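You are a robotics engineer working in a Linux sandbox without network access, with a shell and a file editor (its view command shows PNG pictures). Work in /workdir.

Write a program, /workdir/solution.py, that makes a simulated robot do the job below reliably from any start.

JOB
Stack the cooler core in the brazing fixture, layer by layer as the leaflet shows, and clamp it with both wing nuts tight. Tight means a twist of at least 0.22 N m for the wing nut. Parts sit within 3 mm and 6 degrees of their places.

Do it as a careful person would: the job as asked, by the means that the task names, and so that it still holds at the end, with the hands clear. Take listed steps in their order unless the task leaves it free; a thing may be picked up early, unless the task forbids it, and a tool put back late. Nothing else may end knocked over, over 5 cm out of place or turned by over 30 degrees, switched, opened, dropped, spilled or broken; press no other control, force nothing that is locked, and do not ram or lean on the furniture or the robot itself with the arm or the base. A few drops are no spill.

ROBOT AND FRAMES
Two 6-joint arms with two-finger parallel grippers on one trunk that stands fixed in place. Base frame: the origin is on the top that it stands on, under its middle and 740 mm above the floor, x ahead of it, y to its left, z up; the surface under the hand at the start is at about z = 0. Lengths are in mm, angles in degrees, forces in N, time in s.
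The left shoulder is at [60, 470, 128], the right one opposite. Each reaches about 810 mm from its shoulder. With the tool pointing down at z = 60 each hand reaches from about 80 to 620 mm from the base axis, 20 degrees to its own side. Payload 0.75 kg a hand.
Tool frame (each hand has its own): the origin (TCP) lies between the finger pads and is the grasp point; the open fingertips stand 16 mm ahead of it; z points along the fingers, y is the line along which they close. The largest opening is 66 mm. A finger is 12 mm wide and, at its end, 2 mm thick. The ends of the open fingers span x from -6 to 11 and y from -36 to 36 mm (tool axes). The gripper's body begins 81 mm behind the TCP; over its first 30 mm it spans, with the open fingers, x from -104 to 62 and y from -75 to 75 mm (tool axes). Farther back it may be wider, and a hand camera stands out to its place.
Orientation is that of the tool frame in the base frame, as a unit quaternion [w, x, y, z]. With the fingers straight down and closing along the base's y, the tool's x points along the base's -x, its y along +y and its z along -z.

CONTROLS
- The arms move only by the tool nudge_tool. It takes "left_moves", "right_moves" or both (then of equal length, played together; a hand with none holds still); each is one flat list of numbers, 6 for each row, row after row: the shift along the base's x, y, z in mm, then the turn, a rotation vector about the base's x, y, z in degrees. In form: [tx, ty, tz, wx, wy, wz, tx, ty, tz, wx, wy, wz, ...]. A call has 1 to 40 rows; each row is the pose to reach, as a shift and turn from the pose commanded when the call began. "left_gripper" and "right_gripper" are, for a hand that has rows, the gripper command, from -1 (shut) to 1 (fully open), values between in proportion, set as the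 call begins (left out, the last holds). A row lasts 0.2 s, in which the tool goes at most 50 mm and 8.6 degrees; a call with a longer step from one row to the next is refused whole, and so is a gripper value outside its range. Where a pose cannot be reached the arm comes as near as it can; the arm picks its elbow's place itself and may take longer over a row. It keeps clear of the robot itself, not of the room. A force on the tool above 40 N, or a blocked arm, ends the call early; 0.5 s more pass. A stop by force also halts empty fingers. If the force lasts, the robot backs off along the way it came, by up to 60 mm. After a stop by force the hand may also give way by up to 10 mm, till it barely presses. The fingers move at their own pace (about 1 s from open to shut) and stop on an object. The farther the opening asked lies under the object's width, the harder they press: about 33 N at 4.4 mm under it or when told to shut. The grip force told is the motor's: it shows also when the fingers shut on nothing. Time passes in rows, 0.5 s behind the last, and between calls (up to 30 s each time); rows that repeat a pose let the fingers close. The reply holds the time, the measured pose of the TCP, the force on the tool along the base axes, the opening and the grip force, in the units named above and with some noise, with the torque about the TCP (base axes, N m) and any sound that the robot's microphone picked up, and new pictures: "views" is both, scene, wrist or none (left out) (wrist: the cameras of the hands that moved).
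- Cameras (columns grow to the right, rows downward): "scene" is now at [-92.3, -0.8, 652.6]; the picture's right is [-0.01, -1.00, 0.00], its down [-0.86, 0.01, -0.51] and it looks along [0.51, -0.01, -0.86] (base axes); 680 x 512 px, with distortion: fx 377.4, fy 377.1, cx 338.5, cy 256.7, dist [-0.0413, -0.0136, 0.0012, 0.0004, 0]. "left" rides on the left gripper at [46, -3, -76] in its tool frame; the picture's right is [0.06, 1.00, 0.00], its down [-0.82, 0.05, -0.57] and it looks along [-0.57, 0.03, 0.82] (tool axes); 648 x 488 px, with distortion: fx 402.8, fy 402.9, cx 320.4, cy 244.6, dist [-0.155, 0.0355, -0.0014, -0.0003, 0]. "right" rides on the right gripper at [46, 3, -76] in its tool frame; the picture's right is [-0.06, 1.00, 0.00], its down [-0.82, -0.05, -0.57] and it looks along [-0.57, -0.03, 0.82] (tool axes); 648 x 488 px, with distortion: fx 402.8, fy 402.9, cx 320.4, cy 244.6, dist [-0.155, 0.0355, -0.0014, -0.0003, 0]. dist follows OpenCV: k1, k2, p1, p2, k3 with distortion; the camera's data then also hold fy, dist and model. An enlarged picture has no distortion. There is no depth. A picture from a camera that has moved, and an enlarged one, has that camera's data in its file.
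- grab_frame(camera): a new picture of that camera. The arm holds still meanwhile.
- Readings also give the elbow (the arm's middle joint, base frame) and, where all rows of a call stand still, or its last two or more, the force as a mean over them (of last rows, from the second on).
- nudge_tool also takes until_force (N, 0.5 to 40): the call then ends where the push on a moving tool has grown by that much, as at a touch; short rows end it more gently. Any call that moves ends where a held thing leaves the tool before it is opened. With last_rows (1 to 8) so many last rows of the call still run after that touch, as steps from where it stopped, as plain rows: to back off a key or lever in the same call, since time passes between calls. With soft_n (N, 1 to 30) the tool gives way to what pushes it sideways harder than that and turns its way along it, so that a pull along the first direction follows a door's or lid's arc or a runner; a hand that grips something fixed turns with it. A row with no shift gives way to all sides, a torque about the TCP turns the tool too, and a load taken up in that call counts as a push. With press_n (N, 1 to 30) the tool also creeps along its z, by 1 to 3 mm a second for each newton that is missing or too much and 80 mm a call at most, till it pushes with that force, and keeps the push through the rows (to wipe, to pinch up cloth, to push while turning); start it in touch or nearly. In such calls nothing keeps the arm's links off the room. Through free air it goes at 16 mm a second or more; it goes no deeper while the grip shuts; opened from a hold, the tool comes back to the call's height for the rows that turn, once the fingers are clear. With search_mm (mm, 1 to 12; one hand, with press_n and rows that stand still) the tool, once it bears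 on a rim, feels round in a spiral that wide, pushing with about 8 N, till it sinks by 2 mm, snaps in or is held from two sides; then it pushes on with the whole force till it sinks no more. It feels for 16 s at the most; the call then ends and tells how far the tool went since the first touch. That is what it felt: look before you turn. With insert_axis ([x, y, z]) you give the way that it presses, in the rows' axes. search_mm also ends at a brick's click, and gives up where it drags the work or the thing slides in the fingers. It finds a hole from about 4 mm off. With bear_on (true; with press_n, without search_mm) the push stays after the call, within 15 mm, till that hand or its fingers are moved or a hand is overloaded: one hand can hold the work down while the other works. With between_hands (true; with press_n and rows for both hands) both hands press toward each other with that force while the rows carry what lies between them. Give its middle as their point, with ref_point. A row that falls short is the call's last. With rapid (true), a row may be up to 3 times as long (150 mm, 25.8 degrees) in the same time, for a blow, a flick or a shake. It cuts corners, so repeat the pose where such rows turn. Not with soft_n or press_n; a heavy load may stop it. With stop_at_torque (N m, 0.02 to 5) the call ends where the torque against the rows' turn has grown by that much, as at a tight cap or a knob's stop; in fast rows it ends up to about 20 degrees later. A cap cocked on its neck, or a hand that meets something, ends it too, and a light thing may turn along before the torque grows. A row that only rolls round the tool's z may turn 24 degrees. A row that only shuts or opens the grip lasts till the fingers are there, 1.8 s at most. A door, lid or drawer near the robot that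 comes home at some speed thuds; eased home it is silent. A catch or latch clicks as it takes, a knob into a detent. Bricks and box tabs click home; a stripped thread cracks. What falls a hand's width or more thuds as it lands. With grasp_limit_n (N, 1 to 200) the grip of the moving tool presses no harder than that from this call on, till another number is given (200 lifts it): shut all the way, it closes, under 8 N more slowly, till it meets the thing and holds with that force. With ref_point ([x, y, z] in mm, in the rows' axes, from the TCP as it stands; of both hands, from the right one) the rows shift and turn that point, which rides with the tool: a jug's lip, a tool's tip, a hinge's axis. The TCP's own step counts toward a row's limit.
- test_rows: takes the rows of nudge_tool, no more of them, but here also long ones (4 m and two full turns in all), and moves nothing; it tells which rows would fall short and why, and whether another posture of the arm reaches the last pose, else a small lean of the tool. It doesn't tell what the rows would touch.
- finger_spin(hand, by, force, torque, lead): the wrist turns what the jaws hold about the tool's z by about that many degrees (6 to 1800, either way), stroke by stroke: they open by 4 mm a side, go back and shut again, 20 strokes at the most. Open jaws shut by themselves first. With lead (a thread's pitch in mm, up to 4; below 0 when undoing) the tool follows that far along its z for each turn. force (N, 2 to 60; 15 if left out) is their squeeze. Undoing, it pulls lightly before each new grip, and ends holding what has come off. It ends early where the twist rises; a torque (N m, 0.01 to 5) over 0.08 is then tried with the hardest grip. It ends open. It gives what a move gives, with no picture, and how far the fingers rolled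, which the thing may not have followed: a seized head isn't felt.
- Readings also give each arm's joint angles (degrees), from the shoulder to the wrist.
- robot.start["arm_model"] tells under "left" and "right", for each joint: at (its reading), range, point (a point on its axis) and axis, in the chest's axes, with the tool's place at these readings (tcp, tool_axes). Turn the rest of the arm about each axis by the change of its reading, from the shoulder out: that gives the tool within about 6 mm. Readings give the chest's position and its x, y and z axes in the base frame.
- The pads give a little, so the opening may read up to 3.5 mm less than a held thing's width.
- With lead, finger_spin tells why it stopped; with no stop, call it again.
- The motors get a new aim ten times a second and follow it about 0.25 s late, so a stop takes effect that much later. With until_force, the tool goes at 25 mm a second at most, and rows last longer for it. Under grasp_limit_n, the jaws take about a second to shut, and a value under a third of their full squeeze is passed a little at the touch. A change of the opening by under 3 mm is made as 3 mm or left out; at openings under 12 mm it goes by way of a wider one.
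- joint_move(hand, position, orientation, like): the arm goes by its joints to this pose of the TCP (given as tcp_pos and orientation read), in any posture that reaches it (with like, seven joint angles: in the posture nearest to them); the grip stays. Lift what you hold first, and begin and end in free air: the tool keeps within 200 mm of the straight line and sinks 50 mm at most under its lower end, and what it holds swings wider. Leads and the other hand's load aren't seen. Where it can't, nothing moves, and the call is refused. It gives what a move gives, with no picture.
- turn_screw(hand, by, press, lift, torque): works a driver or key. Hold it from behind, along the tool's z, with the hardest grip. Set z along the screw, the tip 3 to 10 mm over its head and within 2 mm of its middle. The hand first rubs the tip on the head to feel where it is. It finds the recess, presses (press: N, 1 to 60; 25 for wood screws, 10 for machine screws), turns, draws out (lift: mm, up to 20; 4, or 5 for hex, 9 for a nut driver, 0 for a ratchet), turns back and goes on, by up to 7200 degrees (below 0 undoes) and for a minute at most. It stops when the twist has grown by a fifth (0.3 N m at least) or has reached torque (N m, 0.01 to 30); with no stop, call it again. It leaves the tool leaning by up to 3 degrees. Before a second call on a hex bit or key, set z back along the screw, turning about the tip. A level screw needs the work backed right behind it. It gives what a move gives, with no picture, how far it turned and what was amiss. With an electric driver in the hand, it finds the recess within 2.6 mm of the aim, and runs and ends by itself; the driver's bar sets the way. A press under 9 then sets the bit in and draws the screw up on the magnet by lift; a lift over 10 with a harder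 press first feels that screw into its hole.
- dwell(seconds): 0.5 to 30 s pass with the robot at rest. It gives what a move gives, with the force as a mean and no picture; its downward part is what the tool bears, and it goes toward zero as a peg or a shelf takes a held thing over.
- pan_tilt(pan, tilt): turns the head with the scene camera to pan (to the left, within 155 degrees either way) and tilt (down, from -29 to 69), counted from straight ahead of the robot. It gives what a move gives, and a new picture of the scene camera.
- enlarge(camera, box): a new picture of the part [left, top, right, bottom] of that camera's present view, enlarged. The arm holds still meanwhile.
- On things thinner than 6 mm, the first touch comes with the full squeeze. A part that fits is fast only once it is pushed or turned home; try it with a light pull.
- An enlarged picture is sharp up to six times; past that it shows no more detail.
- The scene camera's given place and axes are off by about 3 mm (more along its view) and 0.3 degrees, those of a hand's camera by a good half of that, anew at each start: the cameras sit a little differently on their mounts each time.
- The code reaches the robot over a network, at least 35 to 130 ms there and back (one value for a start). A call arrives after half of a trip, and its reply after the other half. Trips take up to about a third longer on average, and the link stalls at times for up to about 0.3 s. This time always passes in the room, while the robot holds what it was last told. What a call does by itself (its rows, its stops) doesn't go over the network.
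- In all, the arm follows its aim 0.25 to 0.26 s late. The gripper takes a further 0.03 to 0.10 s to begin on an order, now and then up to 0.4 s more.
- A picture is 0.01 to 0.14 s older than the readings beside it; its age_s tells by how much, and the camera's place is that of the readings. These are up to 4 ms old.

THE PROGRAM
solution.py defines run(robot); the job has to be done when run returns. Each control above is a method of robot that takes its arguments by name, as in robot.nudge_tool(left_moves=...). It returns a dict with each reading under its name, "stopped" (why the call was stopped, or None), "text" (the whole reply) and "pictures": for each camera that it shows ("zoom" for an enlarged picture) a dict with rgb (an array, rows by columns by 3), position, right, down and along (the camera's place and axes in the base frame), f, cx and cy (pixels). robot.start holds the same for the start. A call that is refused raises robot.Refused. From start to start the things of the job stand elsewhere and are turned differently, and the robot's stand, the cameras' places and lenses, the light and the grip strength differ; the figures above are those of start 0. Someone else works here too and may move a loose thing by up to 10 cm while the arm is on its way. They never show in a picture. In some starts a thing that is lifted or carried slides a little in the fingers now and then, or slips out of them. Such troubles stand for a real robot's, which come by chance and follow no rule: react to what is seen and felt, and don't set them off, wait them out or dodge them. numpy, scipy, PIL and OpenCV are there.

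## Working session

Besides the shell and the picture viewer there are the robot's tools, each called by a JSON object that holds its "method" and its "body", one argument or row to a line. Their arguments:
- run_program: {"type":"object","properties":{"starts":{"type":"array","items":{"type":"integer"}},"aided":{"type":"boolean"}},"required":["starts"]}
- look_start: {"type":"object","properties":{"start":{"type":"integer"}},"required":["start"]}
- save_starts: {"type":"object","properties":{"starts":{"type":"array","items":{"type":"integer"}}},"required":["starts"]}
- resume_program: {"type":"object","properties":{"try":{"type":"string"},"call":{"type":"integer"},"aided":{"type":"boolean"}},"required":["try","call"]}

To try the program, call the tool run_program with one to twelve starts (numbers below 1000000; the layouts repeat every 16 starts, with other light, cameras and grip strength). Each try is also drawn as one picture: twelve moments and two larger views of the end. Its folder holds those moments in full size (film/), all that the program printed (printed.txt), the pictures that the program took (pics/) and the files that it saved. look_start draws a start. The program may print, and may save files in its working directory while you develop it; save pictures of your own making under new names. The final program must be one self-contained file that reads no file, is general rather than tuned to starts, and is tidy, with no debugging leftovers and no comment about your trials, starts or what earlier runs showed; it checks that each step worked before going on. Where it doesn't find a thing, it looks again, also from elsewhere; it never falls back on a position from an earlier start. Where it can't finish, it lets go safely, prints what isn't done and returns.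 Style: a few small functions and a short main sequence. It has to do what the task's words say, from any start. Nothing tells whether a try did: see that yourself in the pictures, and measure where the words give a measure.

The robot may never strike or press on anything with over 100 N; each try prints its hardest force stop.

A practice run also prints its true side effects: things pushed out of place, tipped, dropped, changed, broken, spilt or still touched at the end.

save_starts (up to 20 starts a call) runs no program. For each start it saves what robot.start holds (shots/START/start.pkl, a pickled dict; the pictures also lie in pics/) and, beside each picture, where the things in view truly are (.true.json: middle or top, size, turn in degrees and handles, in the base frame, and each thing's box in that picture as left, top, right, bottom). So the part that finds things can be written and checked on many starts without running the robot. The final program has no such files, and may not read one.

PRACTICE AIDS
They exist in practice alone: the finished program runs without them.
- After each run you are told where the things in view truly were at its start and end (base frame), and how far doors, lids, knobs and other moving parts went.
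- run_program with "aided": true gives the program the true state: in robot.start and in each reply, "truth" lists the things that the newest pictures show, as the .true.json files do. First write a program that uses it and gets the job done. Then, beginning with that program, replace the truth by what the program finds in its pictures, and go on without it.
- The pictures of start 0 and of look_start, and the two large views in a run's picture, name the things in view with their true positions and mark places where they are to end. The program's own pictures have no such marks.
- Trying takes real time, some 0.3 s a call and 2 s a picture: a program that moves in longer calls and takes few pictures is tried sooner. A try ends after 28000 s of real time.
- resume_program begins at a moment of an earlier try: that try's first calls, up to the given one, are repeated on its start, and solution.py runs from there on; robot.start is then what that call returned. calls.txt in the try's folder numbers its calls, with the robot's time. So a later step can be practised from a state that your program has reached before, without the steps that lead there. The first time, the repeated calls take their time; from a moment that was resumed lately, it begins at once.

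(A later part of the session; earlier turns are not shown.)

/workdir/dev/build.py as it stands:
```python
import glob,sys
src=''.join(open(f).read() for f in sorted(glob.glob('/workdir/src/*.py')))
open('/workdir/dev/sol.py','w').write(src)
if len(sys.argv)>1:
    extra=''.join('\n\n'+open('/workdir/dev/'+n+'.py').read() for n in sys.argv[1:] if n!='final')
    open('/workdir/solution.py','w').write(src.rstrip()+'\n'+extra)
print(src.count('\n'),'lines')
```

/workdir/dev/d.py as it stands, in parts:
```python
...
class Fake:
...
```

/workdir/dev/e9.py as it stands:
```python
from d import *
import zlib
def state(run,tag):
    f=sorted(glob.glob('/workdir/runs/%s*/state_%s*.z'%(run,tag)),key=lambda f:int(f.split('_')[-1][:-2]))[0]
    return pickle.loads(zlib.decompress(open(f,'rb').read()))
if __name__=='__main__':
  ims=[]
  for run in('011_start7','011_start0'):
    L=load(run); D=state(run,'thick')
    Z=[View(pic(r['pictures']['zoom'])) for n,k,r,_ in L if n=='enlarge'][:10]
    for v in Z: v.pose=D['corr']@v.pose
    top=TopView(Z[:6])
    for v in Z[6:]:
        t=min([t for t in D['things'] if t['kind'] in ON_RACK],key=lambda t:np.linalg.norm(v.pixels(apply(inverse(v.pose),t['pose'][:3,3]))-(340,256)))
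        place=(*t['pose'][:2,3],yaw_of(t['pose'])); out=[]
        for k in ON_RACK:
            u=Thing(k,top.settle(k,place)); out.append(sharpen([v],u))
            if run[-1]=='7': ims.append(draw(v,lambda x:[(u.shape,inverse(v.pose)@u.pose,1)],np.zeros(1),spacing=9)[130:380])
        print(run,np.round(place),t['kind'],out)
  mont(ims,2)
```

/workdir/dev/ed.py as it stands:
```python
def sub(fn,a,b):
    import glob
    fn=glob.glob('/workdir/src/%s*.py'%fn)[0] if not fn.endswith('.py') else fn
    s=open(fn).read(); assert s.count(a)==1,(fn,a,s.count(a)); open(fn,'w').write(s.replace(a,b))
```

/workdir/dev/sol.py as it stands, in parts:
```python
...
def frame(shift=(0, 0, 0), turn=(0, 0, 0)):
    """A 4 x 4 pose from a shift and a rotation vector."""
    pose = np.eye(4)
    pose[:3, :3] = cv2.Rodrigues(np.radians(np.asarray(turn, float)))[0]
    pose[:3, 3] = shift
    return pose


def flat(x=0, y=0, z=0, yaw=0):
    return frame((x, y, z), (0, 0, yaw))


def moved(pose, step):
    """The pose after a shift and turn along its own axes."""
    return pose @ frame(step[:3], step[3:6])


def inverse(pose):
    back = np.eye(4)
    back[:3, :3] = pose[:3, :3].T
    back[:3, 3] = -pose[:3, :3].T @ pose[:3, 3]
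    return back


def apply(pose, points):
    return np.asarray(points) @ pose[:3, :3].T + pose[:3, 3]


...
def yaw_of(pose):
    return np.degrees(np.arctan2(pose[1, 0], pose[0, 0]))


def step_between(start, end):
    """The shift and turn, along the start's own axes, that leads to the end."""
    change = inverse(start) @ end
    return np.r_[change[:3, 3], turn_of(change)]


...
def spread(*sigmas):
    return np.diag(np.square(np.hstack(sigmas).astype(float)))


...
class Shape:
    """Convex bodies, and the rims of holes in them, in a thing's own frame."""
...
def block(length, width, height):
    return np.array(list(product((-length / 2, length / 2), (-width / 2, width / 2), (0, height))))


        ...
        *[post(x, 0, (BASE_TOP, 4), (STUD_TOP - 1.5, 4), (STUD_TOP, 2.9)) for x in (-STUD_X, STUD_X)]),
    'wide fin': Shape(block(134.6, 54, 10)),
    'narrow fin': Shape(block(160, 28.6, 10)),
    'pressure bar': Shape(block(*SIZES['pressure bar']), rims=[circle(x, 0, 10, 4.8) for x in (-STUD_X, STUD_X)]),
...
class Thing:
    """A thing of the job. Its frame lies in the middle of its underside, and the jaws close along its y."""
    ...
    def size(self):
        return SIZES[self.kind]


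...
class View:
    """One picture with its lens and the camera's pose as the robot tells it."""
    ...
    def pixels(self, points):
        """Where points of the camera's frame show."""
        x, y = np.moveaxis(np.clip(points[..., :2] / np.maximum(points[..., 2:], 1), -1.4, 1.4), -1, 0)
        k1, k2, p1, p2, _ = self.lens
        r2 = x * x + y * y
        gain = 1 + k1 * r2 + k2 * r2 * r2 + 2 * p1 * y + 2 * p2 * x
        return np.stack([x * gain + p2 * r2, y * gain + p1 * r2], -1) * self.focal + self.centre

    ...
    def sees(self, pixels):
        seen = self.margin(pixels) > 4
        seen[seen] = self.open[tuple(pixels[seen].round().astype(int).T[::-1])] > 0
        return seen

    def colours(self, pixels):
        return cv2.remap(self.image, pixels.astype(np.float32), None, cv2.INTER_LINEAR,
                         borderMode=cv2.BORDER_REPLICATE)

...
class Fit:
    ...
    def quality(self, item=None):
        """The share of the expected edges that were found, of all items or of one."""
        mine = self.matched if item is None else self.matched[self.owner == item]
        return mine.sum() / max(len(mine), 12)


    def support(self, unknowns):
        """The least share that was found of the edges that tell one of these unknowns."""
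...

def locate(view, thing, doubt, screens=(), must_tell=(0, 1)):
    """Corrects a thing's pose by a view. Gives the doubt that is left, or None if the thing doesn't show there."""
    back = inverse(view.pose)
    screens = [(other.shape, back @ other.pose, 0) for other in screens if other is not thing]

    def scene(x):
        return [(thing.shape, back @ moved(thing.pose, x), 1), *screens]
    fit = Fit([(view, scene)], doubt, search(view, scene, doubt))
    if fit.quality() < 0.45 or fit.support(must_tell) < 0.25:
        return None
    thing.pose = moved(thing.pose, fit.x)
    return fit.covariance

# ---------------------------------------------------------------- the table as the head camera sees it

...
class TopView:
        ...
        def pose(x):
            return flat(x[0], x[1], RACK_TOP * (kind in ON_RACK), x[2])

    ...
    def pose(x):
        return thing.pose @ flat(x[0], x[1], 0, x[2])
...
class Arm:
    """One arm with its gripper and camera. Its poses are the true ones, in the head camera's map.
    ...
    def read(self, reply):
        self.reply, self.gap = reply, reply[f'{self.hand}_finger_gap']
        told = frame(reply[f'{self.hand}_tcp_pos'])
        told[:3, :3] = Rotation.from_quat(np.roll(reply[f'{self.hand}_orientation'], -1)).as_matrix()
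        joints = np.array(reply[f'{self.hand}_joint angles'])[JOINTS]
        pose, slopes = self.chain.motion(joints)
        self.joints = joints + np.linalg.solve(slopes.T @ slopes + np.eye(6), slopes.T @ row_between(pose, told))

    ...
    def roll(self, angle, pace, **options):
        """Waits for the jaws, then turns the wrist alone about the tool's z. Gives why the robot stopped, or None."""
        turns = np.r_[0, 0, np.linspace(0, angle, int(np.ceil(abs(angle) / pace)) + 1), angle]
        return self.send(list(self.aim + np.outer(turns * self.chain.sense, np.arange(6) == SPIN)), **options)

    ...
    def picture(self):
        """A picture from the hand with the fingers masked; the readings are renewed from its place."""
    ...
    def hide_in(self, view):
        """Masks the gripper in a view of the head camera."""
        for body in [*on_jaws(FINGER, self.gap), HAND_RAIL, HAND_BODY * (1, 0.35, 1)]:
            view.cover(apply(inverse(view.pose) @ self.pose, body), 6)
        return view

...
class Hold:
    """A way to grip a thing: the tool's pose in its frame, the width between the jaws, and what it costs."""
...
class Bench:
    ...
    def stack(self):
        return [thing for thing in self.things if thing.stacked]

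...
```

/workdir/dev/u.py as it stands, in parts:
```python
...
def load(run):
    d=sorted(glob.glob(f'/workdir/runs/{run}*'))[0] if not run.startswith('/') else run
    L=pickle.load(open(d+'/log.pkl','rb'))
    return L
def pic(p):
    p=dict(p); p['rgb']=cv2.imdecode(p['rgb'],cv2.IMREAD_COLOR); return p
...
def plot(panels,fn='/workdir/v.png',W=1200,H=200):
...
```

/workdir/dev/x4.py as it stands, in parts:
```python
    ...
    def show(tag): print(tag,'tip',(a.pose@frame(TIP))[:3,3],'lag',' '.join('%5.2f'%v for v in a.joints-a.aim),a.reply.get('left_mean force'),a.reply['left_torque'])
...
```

View /workdir/v.png

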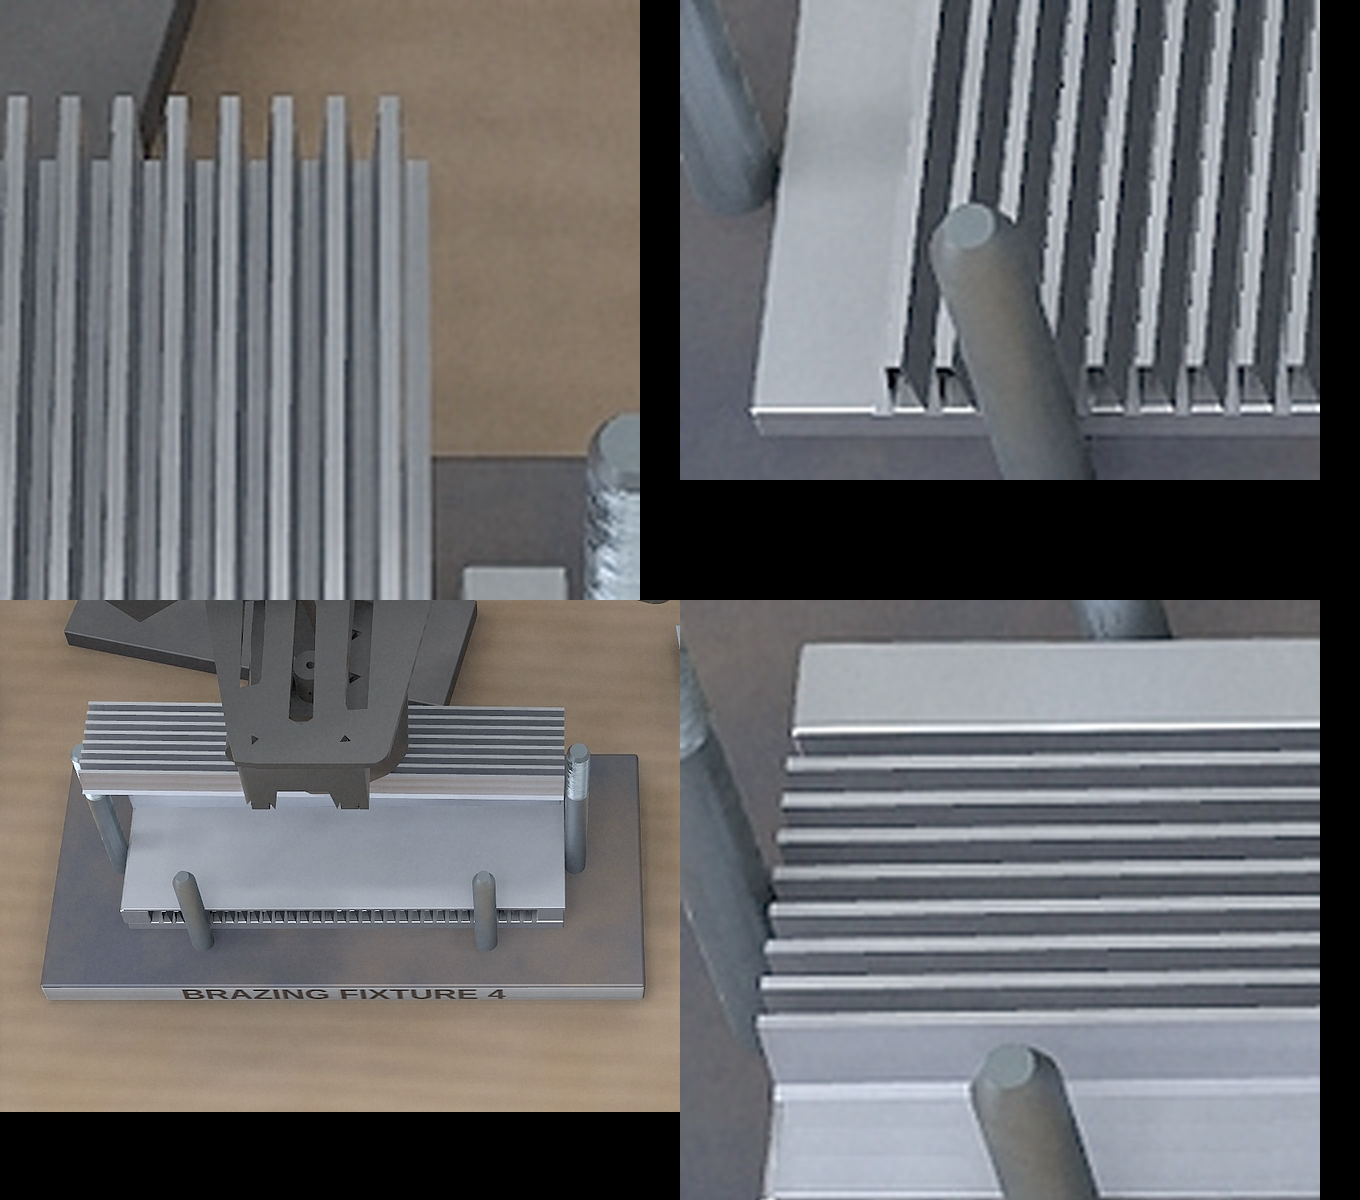

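```bash
cd /workdir/dev; cat > e15.py <<'E'
from d import *
from e9 import state
L=load('016_start7'); D=state('016_start7','end'); F=[t for t in D['things'] if t['kind']=='fixture'][0]['pose']
def prof(i,z,axis,rng,other):
    v=View(pic(L[i][2]['pictures']['zoom'])); v.pose=D['corr']@v.pose
    s=np.arange(*rng,.05); P=np.zeros((len(other),len(s),3)); P[...,axis]=s; P[...,1-axis]=np.array(other)[:,None]; P[...,2]=z
    return s,v.colours(v.pixels(apply(inverse(v.pose)@F,P))).mean((0,2))
def crests(s,p):
    from scipy.signal import find_peaks
    g=np.gradient(p); up=s[find_peaks(g,height=.35*g.max(),distance=40)[0]]; dn=s[find_peaks(-g,height=.35*g.max(),distance=40)[0]]; print(up,'\n',dn)
a=prof(191,27,0,(-82,82),np.arange(-8,8)); b=prof(313,38.5,1,(-25,30),np.arange(-30,30)); c=prof(176,111,0,(0,82),np.arange(-8,8))
crests(*a); crests(*b)
plot([[a[1][:1640:2]],[a[1][1640::2]],[b[1]],[c[1][::2]]],W=1300)
E
python3 e15.py
```

```text
[-77.35 -61.5  -56.9  -52.35 -47.75 -43.2  -38.65 -34.05 -29.55 -24.95 -20.35 -15.8  -11.25  -6.7   -2.1    2.5    7.    11.55  16.1   20.65  25.25  29.75  34.35  38.9   43.45  47.95  52.5   56.9
  59.4   61.75  63.95  66.25  68.3   70.5 ] 
 [-64.35 -59.9  -55.3  -50.75 -46.25 -41.65 -37.1  -32.55 -27.95 -23.45 -18.85 -14.3   -9.75  -5.15  -0.65   3.95   8.5   13.05  17.6   22.2   26.7   31.3   35.8   40.35  44.9   49.45  53.95  58.3
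  61.05  63.3   67.6   80.3 ]
[-9.75 -6.   -2.2   1.85  5.7   9.5  13.35 16.85] 
 [-19.55 -12.25  -8.5   -4.75  -0.65   3.15   6.95  10.8   14.65  17.65  26.7 ]
```

View /workdir/v.png

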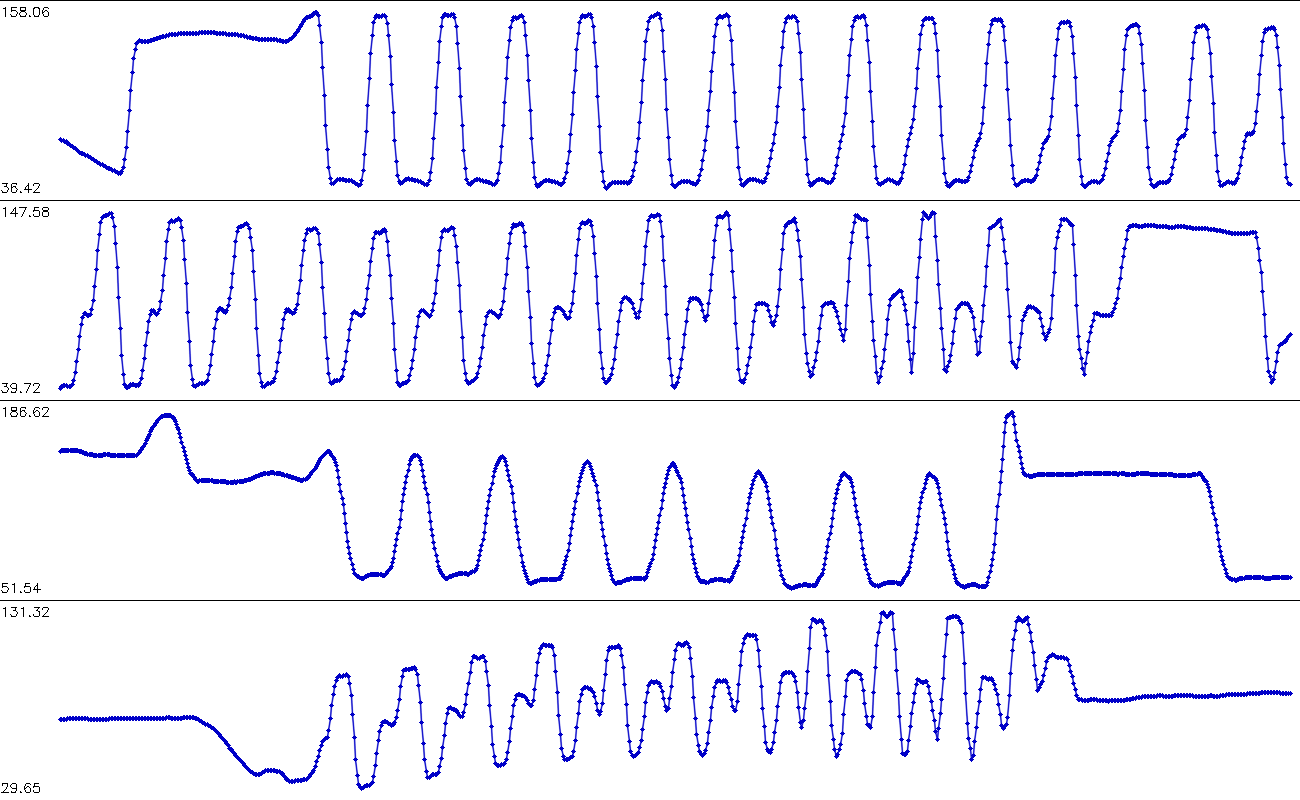

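```bash
cd /workdir/dev; cat > p3.py <<'E'
from ed import sub
sub('20',"""    'wide fin': Shape(block(134.6, 54, 10)),
    'narrow fin': Shape(block(160, 28.6, 10)),""","""    'wide fin': Shape(block(133.6, 54, 10)),
    'narrow fin': Shape(block(160, 28.4, 10)),""")
sub('20',"WING = ","CRESTS = {'wide fin': (0, 30), 'narrow fin': (1, 8)}  # the axis across them, and their number\nWING = ")
sub('30','''        return mine.sum() / max(len(mine), 12)


''','''        return mine.sum() / max(len(mine), 12)

''')
sub('30','''def locate(view''','''def match_crests(view, fin):
    """A fin's edges repeat, so it is shifted in its plane till its crests cover the bright stripes that show."""
    axis, count = CRESTS[fin.kind]
    order, cell = [axis, 1 - axis, 2], fin.size[axis] / (count + 0.5) / 12
    comb = np.zeros((12 * count - 11, round(fin.size[1 - axis] / cell)), np.float32)
    comb[::12] = 1
    across, along = ((np.arange(size + 80) - (size + 79) / 2) * cell for size in comb.shape)
    points = np.stack(np.broadcast_arrays(across[:, None], along, fin.size[2]), -1)[..., order]
    pixels = view.pixels(apply(inverse(view.pose) @ fin.pose, points))
    tone, seen = np.log(view.colours(pixels).mean(2) + 25), view.sees(pixels)
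    stripes = cv2.dilate(tone - (np.roll(tone, 6, 0) + np.roll(tone, -6, 0)) / 2, np.ones((3, 1))) * seen
    usual = np.maximum(cv2.dilate(cv2.blur(cv2.dilate(stripes, np.ones((13, 1))), (15, 25)), np.ones((25, 25))), 0.1)
    merit = cv2.matchTemplate(np.float32((np.clip(stripes / usual, 0, 1) - 0.35) * seen), comb, cv2.TM_CCORR)
    shifts = np.moveaxis(np.indices(merit.shape), 0, -1).reshape(-1, 2) * cell - 40 * cell
    best = shifts[np.argmax(merit.ravel() - 0.03 * (shifts ** 2).sum(1))]
    fin.pose = fin.pose @ frame(np.r_[best, 0][order])


def locate(view''')
sub('30','''    thing.pose = moved(thing.pose, fit.x)
    return''','''    thing.pose = moved(thing.pose, fit.x)
    if thing.kind in CRESTS:
        match_crests(view, thing)
    return''')
E
python3 p3.py; python3 build.py; cat > e16.py <<'E'
from d import *
from e9 import state
L=load('016_start7'); D=state('016_start7','end'); F=[t for t in D['things'] if t['kind']=='fixture'][0]['pose']
a=Arm(Fake(L),'left'); a.errors=D['arms'][0]['errors']
class R:
    def grab_frame(s,camera): return {'pictures':{camera:pic(L[s.i][2]['pictures'][camera])}}
a.robot=R(); rng=np.random.default_rng(1)
def upto(i):
    for n,k,r,_ in L[i:0:-1]:
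        if 'left_tcp_pos' in r: a.read(r); break
for kind,idx in(('wide fin',(163,165,173,175,176,179,180,184,191,413,423,425,426,431,438)),('narrow fin',(286,295,298,299,302,303,313))):
  for i in idx:
    upto(i); base=a.pose@inverse(Hold(kind,0,0).pose); n=L[i][0]
    if n=='grab_frame': a.robot.i=i; v=a.picture()
    else: v=View(pic(L[i][2]['pictures']['zoom'])); v.pose=D['corr']@v.pose; a.hide_in(v)
    if i in(163,165,413,286): base=flat(*base[:2,3],0,yaw_of(base))
    if i in(191,438,313): base=F@flat(0,0,{191:17,438:40,313:28.5}[i])
    out=[]; t0=time.time()
    for k in range(6):
        t=Thing(kind,base@flat(rng.uniform(-5,5),rng.uniform(-2,2),rng.uniform(-1,1),rng.uniform(-1,1)))
        ok=locate(v,t,spread(4,2,1.5,.7,1.5,1.5),must_tell=[1]); out.append(step_between(base,t.pose) if ok is not None else np.full(6,np.nan))
    out=np.array(out); print(kind,i,n[:4],'x',out[:,0].round(1),'y',out[:,1].round(1),'z',out[:,2].round(1))
E
python3 e16.py
```

```text
1330 lines
wide fin 163 grab x [-0.8 -1.  -1.1 -0.9 -1.  -0.9] y [1.6 1.6 1.6 1.6 1.6 1.6] z [1.7 1.9 1.9 1.8 1.8 1.8]
wide fin 165 grab x [4.8 4.8 4.9 4.8 5.1 5. ] y [0.  0.1 0.1 0.1 0.1 0.1] z [2.  2.  2.1 2.  2.  2. ]
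wide fin 173 grab x [5.2 5.1 5.  5.1 5.1 5. ] y [0.2 0.1 0.2 0.1 0.1 0.1] z [-1.6 -1.6 -1.5 -1.6 -1.7 -1.7]
wide fin 175 grab x [5.  5.  4.8 4.8 5.  5. ] y [-0.3 -0.3 -0.3 -0.3 -0.3 -0.3] z [-1.4 -1.3 -1.3 -1.4 -1.3 -1.3]
wide fin 176 enla x [5.1 5.2 5.2 5.1 5.1 5.1] y [-1.2 -2.2 -2.1 -1.3 -1.3 -1.4] z [-0.9  0.8  0.6 -0.8 -0.7 -0.6]
wide fin 179 grab x [5.1 5.  4.9 5.1 5.1 5.1] y [-0.1 -0.1 -0.1 -0.1 -0.1 -0.1] z [-1.4 -1.5 -1.4 -1.5 -1.4 -1.5]
wide fin 180 enla x [5.1 5.2 5.1 5.1 5.1 5.2] y [-1.  -1.1 -1.  -1.1 -1.1 -1.5] z [-1.4 -0.7 -1.5 -1.3 -1.3 -0.1]
wide fin 184 enla x [5.2 5.2 5.5 5.  5.7 5.6] y [-1.7 -1.8 -1.5 -1.3 -2.2 -2. ] z [ 0.4  0.5  0.  -0.3  1.1  0.8]
wide fin 191 enla x [0.6 0.5 0.5 0.5 0.5 0.5] y [0.9 0.7 0.  0.4 0.5 0.4] z [-1.  -0.5  0.6  0.  -0.2 -0. ]
wide fin 413 grab x [-1.7 -1.7 -1.6 -1.7 -1.6 -1.5] y [-2.1 -2.  -2.  -2.1 -2.1 -2.1] z [1.5 1.4 1.4 1.4 1.5 1.5]
wide fin 423 grab x [2.1 2.1 2.3 2.3 2.2 2. ] y [0.1 0.1 0.1 0.1 0.  0.1] z [-1.2 -0.9 -1.1 -1.1 -1.1 -1. ]
wide fin 425 grab x [2.  1.9 1.8 1.9 1.6 1.8] y [-0.  -0.1 -0.  -0.1  0.   0. ] z [-0.9 -1.  -0.8 -1.1 -0.8 -0.7]
wide fin 426 enla x [1.8 1.9 1.8 1.9 2.2 1.9] y [-0.4 -1.  -0.4 -1.1 -2.  -0.7] z [-1.1 -0.2 -1.2  0.   1.4 -0.7]
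wide fin 431 enla x [2.1 1.9 2.  2.  2.1 2.1] y [-1.3 -0.4 -1.  -1.8 -1.3 -1.2] z [ 0.5 -0.8  0.   1.3  0.5  0.4]
wide fin 438 enla x [1.  1.  1.  1.1 1.  1. ] y [-0.7  0.  -0.2  1.3 -0.1 -0.2] z [ 0.9 -0.3  0.1 -2.  -0.1  0.1]
narrow fin 286 grab x [ 2.5  2.5  0.6 -2.5 -2.6 -2.3] y [0.7 1.  0.3 0.7 0.7 0.7] z [-0.6 -0.8 -0.2  2.6  2.6  2.6]
narrow fin 295 grab x [-3.4 -3.3  2.2  1.8  5.6  1.7] y [-0.3 -0.3 -0.3 -0.2 -0.1 -0.2] z [-0.1 -0.1 -2.9 -1.2 -3.6 -1.2]
narrow fin 298 grab x [-3.7  1.3  4.2  1.4  0.8  1.3] y [-0.   0.1  0.1  0.1  0.1  0.1] z [ 0.2 -1.2 -1.7 -1.2 -1.1 -1.2]
narrow fin 299 enla x [-1.3 -1.2 -1.3 -1.3 -1.3 -1.2] y [-0.2  0.  -0.3 -0.1 -0.1  0.2] z [ 0.4  0.   0.7  0.3  0.3 -0.3]
narrow fin 302 grab x [  nan   1.2 -12.3  -0.3  -1.2   1.4] y [ nan -0.1  0.5 -0.1 -0.1 -0.1] z [ nan -1.   0.8  0.9  1.2 -1. ]
narrow fin 303 enla x [-1.2 -1.3 -1.3 -1.3 -1.2 -1.3] y [-0.5  0.3 -0.4 -0.6 -0.9 -0.5] z [ 0.5 -0.3  0.3  0.7  1.1  0.5]
narrow fin 313 enla x [-0.6 -0.4 -0.4 -0.7 -0.6 -0.4] y [4.  3.6 3.7 4.3 4.4 3.6] z [-0.1  0.5  0.4 -0.5 -0.8  0.5]
```

```bash
cd /workdir; ls; wc -l src/*; cat src/10_geometry.py src/20_shapes.py
```

```text
dev
pics
runs
shots
solution.py
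src
start0
v.png
v2.png
v3.png
   80 src/10_geometry.py
  126 src/20_shapes.py
  196 src/30_vision.py
  226 src/40_survey.py
  298 src/50_arm.py
  164 src/60_bench.py
  240 src/70_handling.py
 1330 total
"""Stacks the cooler core in the brazing fixture and clamps it with the two wing nuts.

Things are found by fitting their edges in the pictures. The head camera maps the table; the hand
cameras tie each arm's joint readings to that map. Lengths are in mm, angles in degrees.
"""
from itertools import product

import cv2
import numpy as np
from scipy.optimize import minimize
from scipy.spatial import ConvexHull
from scipy.spatial.transform import Rotation


class Trouble(Exception):
    """A step did not work out."""


# ---------------------------------------------------------------- poses

def frame(shift=(0, 0, 0), turn=(0, 0, 0)):
    """A 4 x 4 pose from a shift and a rotation vector."""
    pose = np.eye(4)
    pose[:3, :3] = cv2.Rodrigues(np.radians(np.asarray(turn, float)))[0]
    pose[:3, 3] = shift
    return pose


def flat(x=0, y=0, z=0, yaw=0):
    return frame((x, y, z), (0, 0, yaw))


def moved(pose, step):
    """The pose after a shift and turn along its own axes."""
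    return pose @ frame(step[:3], step[3:6])


def inverse(pose):
    back = np.eye(4)
    back[:3, :3] = pose[:3, :3].T
    back[:3, 3] = -pose[:3, :3].T @ pose[:3, 3]
    return back


def apply(pose, points):
    return np.asarray(points) @ pose[:3, :3].T + pose[:3, 3]


def turn_of(matrix):
    return Rotation.from_matrix(matrix[:3, :3]).as_rotvec(degrees=True)


def yaw_of(pose):
    return np.degrees(np.arctan2(pose[1, 0], pose[0, 0]))


def step_between(start, end):
    """The shift and turn, along the start's own axes, that leads to the end."""
    change = inverse(start) @ end
    return np.r_[change[:3, 3], turn_of(change)]


def row_between(start, end):
    """The shift and turn, along the base's axes, that leads from start to end."""
    return np.r_[end[:3, 3] - start[:3, 3], turn_of(end[:3, :3] @ start[:3, :3].T)]


def from_axes(axes, position):
    pose = frame(position)
    pose[:3, :3] = Rotation.from_matrix(np.transpose(axes)).as_matrix()
    return pose


def spread(*sigmas):
    return np.diag(np.square(np.hstack(sigmas).astype(float)))


def raised(pose, height):
    return frame((0, 0, height)) @ pose


# ---------------------------------------------------------------- the things of the job

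class Shape:
    """Convex bodies, and the rims of holes in them, in a thing's own frame."""

    def __init__(self, *bodies, rims=()):
        self.bodies, self.planes, edges = bodies, [], []
        for points in bodies:
            hull = ConvexHull(points)
            faces = hull.equations
            self.planes.append(np.unique(faces.round(5), axis=0))
            for i, k in np.ndindex(hull.neighbors.shape):
                j = hull.neighbors[i, k]
                if i < j and faces[i, :3] @ faces[j, :3] < 0.9999:
                    edges.append((*points[np.delete(hull.simplices[i], k)], faces[i], faces[j]))
        for rim in rims:
            top = np.array([0, 0, 1, -rim[0, 2]])
            edges += [(a, b, top, -top) for a, b in zip(rim, np.roll(rim, 1, axis=0))]
        self.starts, self.ends, self.left, self.right = map(np.array, zip(*edges))
        self.sharp = (self.left[:, :3] * self.right[:, :3]).sum(1) < 0.7
        self.points = np.vstack(bodies)
        self.middles = np.array([(body.min(0) + body.max(0)) / 2 for body in bodies])
        self.radii = np.array([np.linalg.norm(np.ptp(body, axis=0)) / 2 for body in bodies])

    def outline(self, eye, step):
        """Evenly spaced points, with their directions, on the edges that face the eye."""
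        left, right = self.left @ np.r_[eye, 1] > 0, self.right @ np.r_[eye, 1] > 0
        shown = (left ^ right) | (left & self.sharp)
        starts, runs = self.starts[shown], (self.ends - self.starts)[shown]
        lengths = np.linalg.norm(runs, axis=1)
        total = np.cumsum(lengths)
        at = np.arange(step / 2, lengths.sum(), step)
        edge = np.searchsorted(total, at)
        along = runs[edge] / lengths[edge, None]
        return starts[edge] + along * (at - (total - lengths)[edge])[:, None], along

    def hides(self, eye, points):
        """Which of the points lie behind the shape, seen from the eye."""
        rays = points - eye
        lengths = np.linalg.norm(rays, axis=1)
        offsets = self.middles - eye
        near = (offsets ** 2).sum(1) - (rays / lengths[:, None] @ offsets.T) ** 2 < self.radii ** 2
        hidden = np.zeros(len(points), bool)
        for planes, mine in zip(self.planes, near.T):
            if mine.any():
                slope = rays[mine] @ planes[:, :3].T + 1e-9
                cut = -(planes @ np.r_[eye, 1] + 0.2) / slope
                enter = np.where(slope < 0, cut, 0).max(1)
                leave = np.where(slope > 0, cut, 9).min(1)
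                hidden[mine] |= (enter < leave) & (enter < 1 - 0.5 / lengths[mine])
        return hidden


def block(length, width, height):
    return np.array(list(product((-length / 2, length / 2), (-width / 2, width / 2), (0, height))))


def circle(x, y, z, radius):
    angles = np.linspace(0, 2 * np.pi, 16, endpoint=False)
    return np.c_[x + radius * np.cos(angles), y + radius * np.sin(angles), np.full(16, z)]


def post(x, y, *rings):
    """A round body through rings of (height, radius)."""
    return np.vstack([circle(x, y, z, radius) for z, radius in rings])


STUD_X, STUD_TOP, PIN_TOP, BASE_TOP, RACK_TOP = 84.75, 93.4, 62.7, 12.0, 12.0
SIZES = {
    'fixture': (220, 100, BASE_TOP), 'thick plate': (160, 54, 5), 'thin sheet': (160, 54, 1.5),
    'wide fin': (139, 54, 10), 'narrow fin': (160, 33, 10), 'short bar': (10, 54, 10),
    'long bar': (160, 10, 10), 'graphite block': (160, 54, 10), 'pressure bar': (200, 28, 10),
    'wing nut': (17, 40, 20),
}
GRIPS = {  # the fingertips' height above the underside, and the squeeze and the weight in N
    'thick plate': (-2, 200, 1.15), 'thin sheet': (-3, 12, 0.35), 'wide fin': (1.5, 12, 0.3),
    'narrow fin': (4.5, 12, 0.2), 'short bar': (1.5, 25, 0.15), 'long bar': (4.5, 200, 0.4),
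    'graphite block': (1.5, 25, 1.5), 'pressure bar': (1.5, 200, 4.3), 'wing nut': (4, 200, 0.2),
}
ON_RACK = ('thick plate', 'thin sheet')
CRESTS = {'wide fin': (0, 30), 'narrow fin': (1, 8)}  # the axis across them, and their number
WING = [(6.2, 2.9), (12.5, 2.9), (20, 13.1), (18.6, 19.2), (12.4, 19.2), (6.2, 10.6)]
SHAPES = {kind: Shape(block(*size)) for kind, size in SIZES.items()} | {
    'fixture': Shape(
        block(*SIZES['fixture']),
        *[post(x, y, (BASE_TOP, 4), (PIN_TOP - 5, 4), (PIN_TOP, 2.1))
          for x, y in product((-52, 52), (-31.75, 31.75))],
        *[post(x, 0, (BASE_TOP, 4), (STUD_TOP - 1.5, 4), (STUD_TOP, 2.9)) for x in (-STUD_X, STUD_X)]),
    'wide fin': Shape(block(133.6, 54, 10)),
    'narrow fin': Shape(block(160, 28.4, 10)),
    'pressure bar': Shape(block(*SIZES['pressure bar']), rims=[circle(x, 0, 10, 4.8) for x in (-STUD_X, STUD_X)]),
    'wing nut': Shape(
        post(0, 0, (0, 9.3), (10.6, 7.6)),
        *[np.array([(x, side * y, z) for y, z in WING for x in (-1.9, 1.9)]) for side in (-1, 1)],
        rims=[circle(0, 0, 10.6, 4.45)]),
}
TIP = np.array([4.1, 0, 15.6])
FINGER = np.array([(-1.05, 0, 15.6), (-21.2, 5.65, -41), (-1.05, 0.1, 15.6), (-21.2, 29.5, -41),
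                   (9.25, 0, 15.6), (19.5, 5.65, -41), (9.25, 0.1, 15.6), (19.6, 29.5, -41)])
KNUCKLE = np.array(list(product((-24, 29), (5.6, 45), (-42, -62))))
HAND_CAMERA = np.array(list(product((34, 62), (-15, 15), (-68, -81))))
HAND_RAIL = np.array(list(product((-29, 29), (-70, 70), (-66, -130))))
HAND_BODY = np.array(list(product((-104, 62), (-75, 75), (-81, -160))))


def on_jaws(points, gap):
    """A finger's points, which count from its inner face, for both jaws in the tool's frame."""
    return [(points + (0, gap / 2, 0)) * (1, side, 1) for side in (-1, 1)]


class Thing:
    """A thing of the job. Its frame lies in the middle of its underside, and the jaws close along its y."""

    def __init__(self, kind, pose):
        self.kind, self.pose = kind, pose
        self.sure, self.stacked = kind not in ON_RACK, False

    @property
    def shape(self):
        return SHAPES[self.kind]

    @property
    def size(self):
        return SIZES[self.kind]
```

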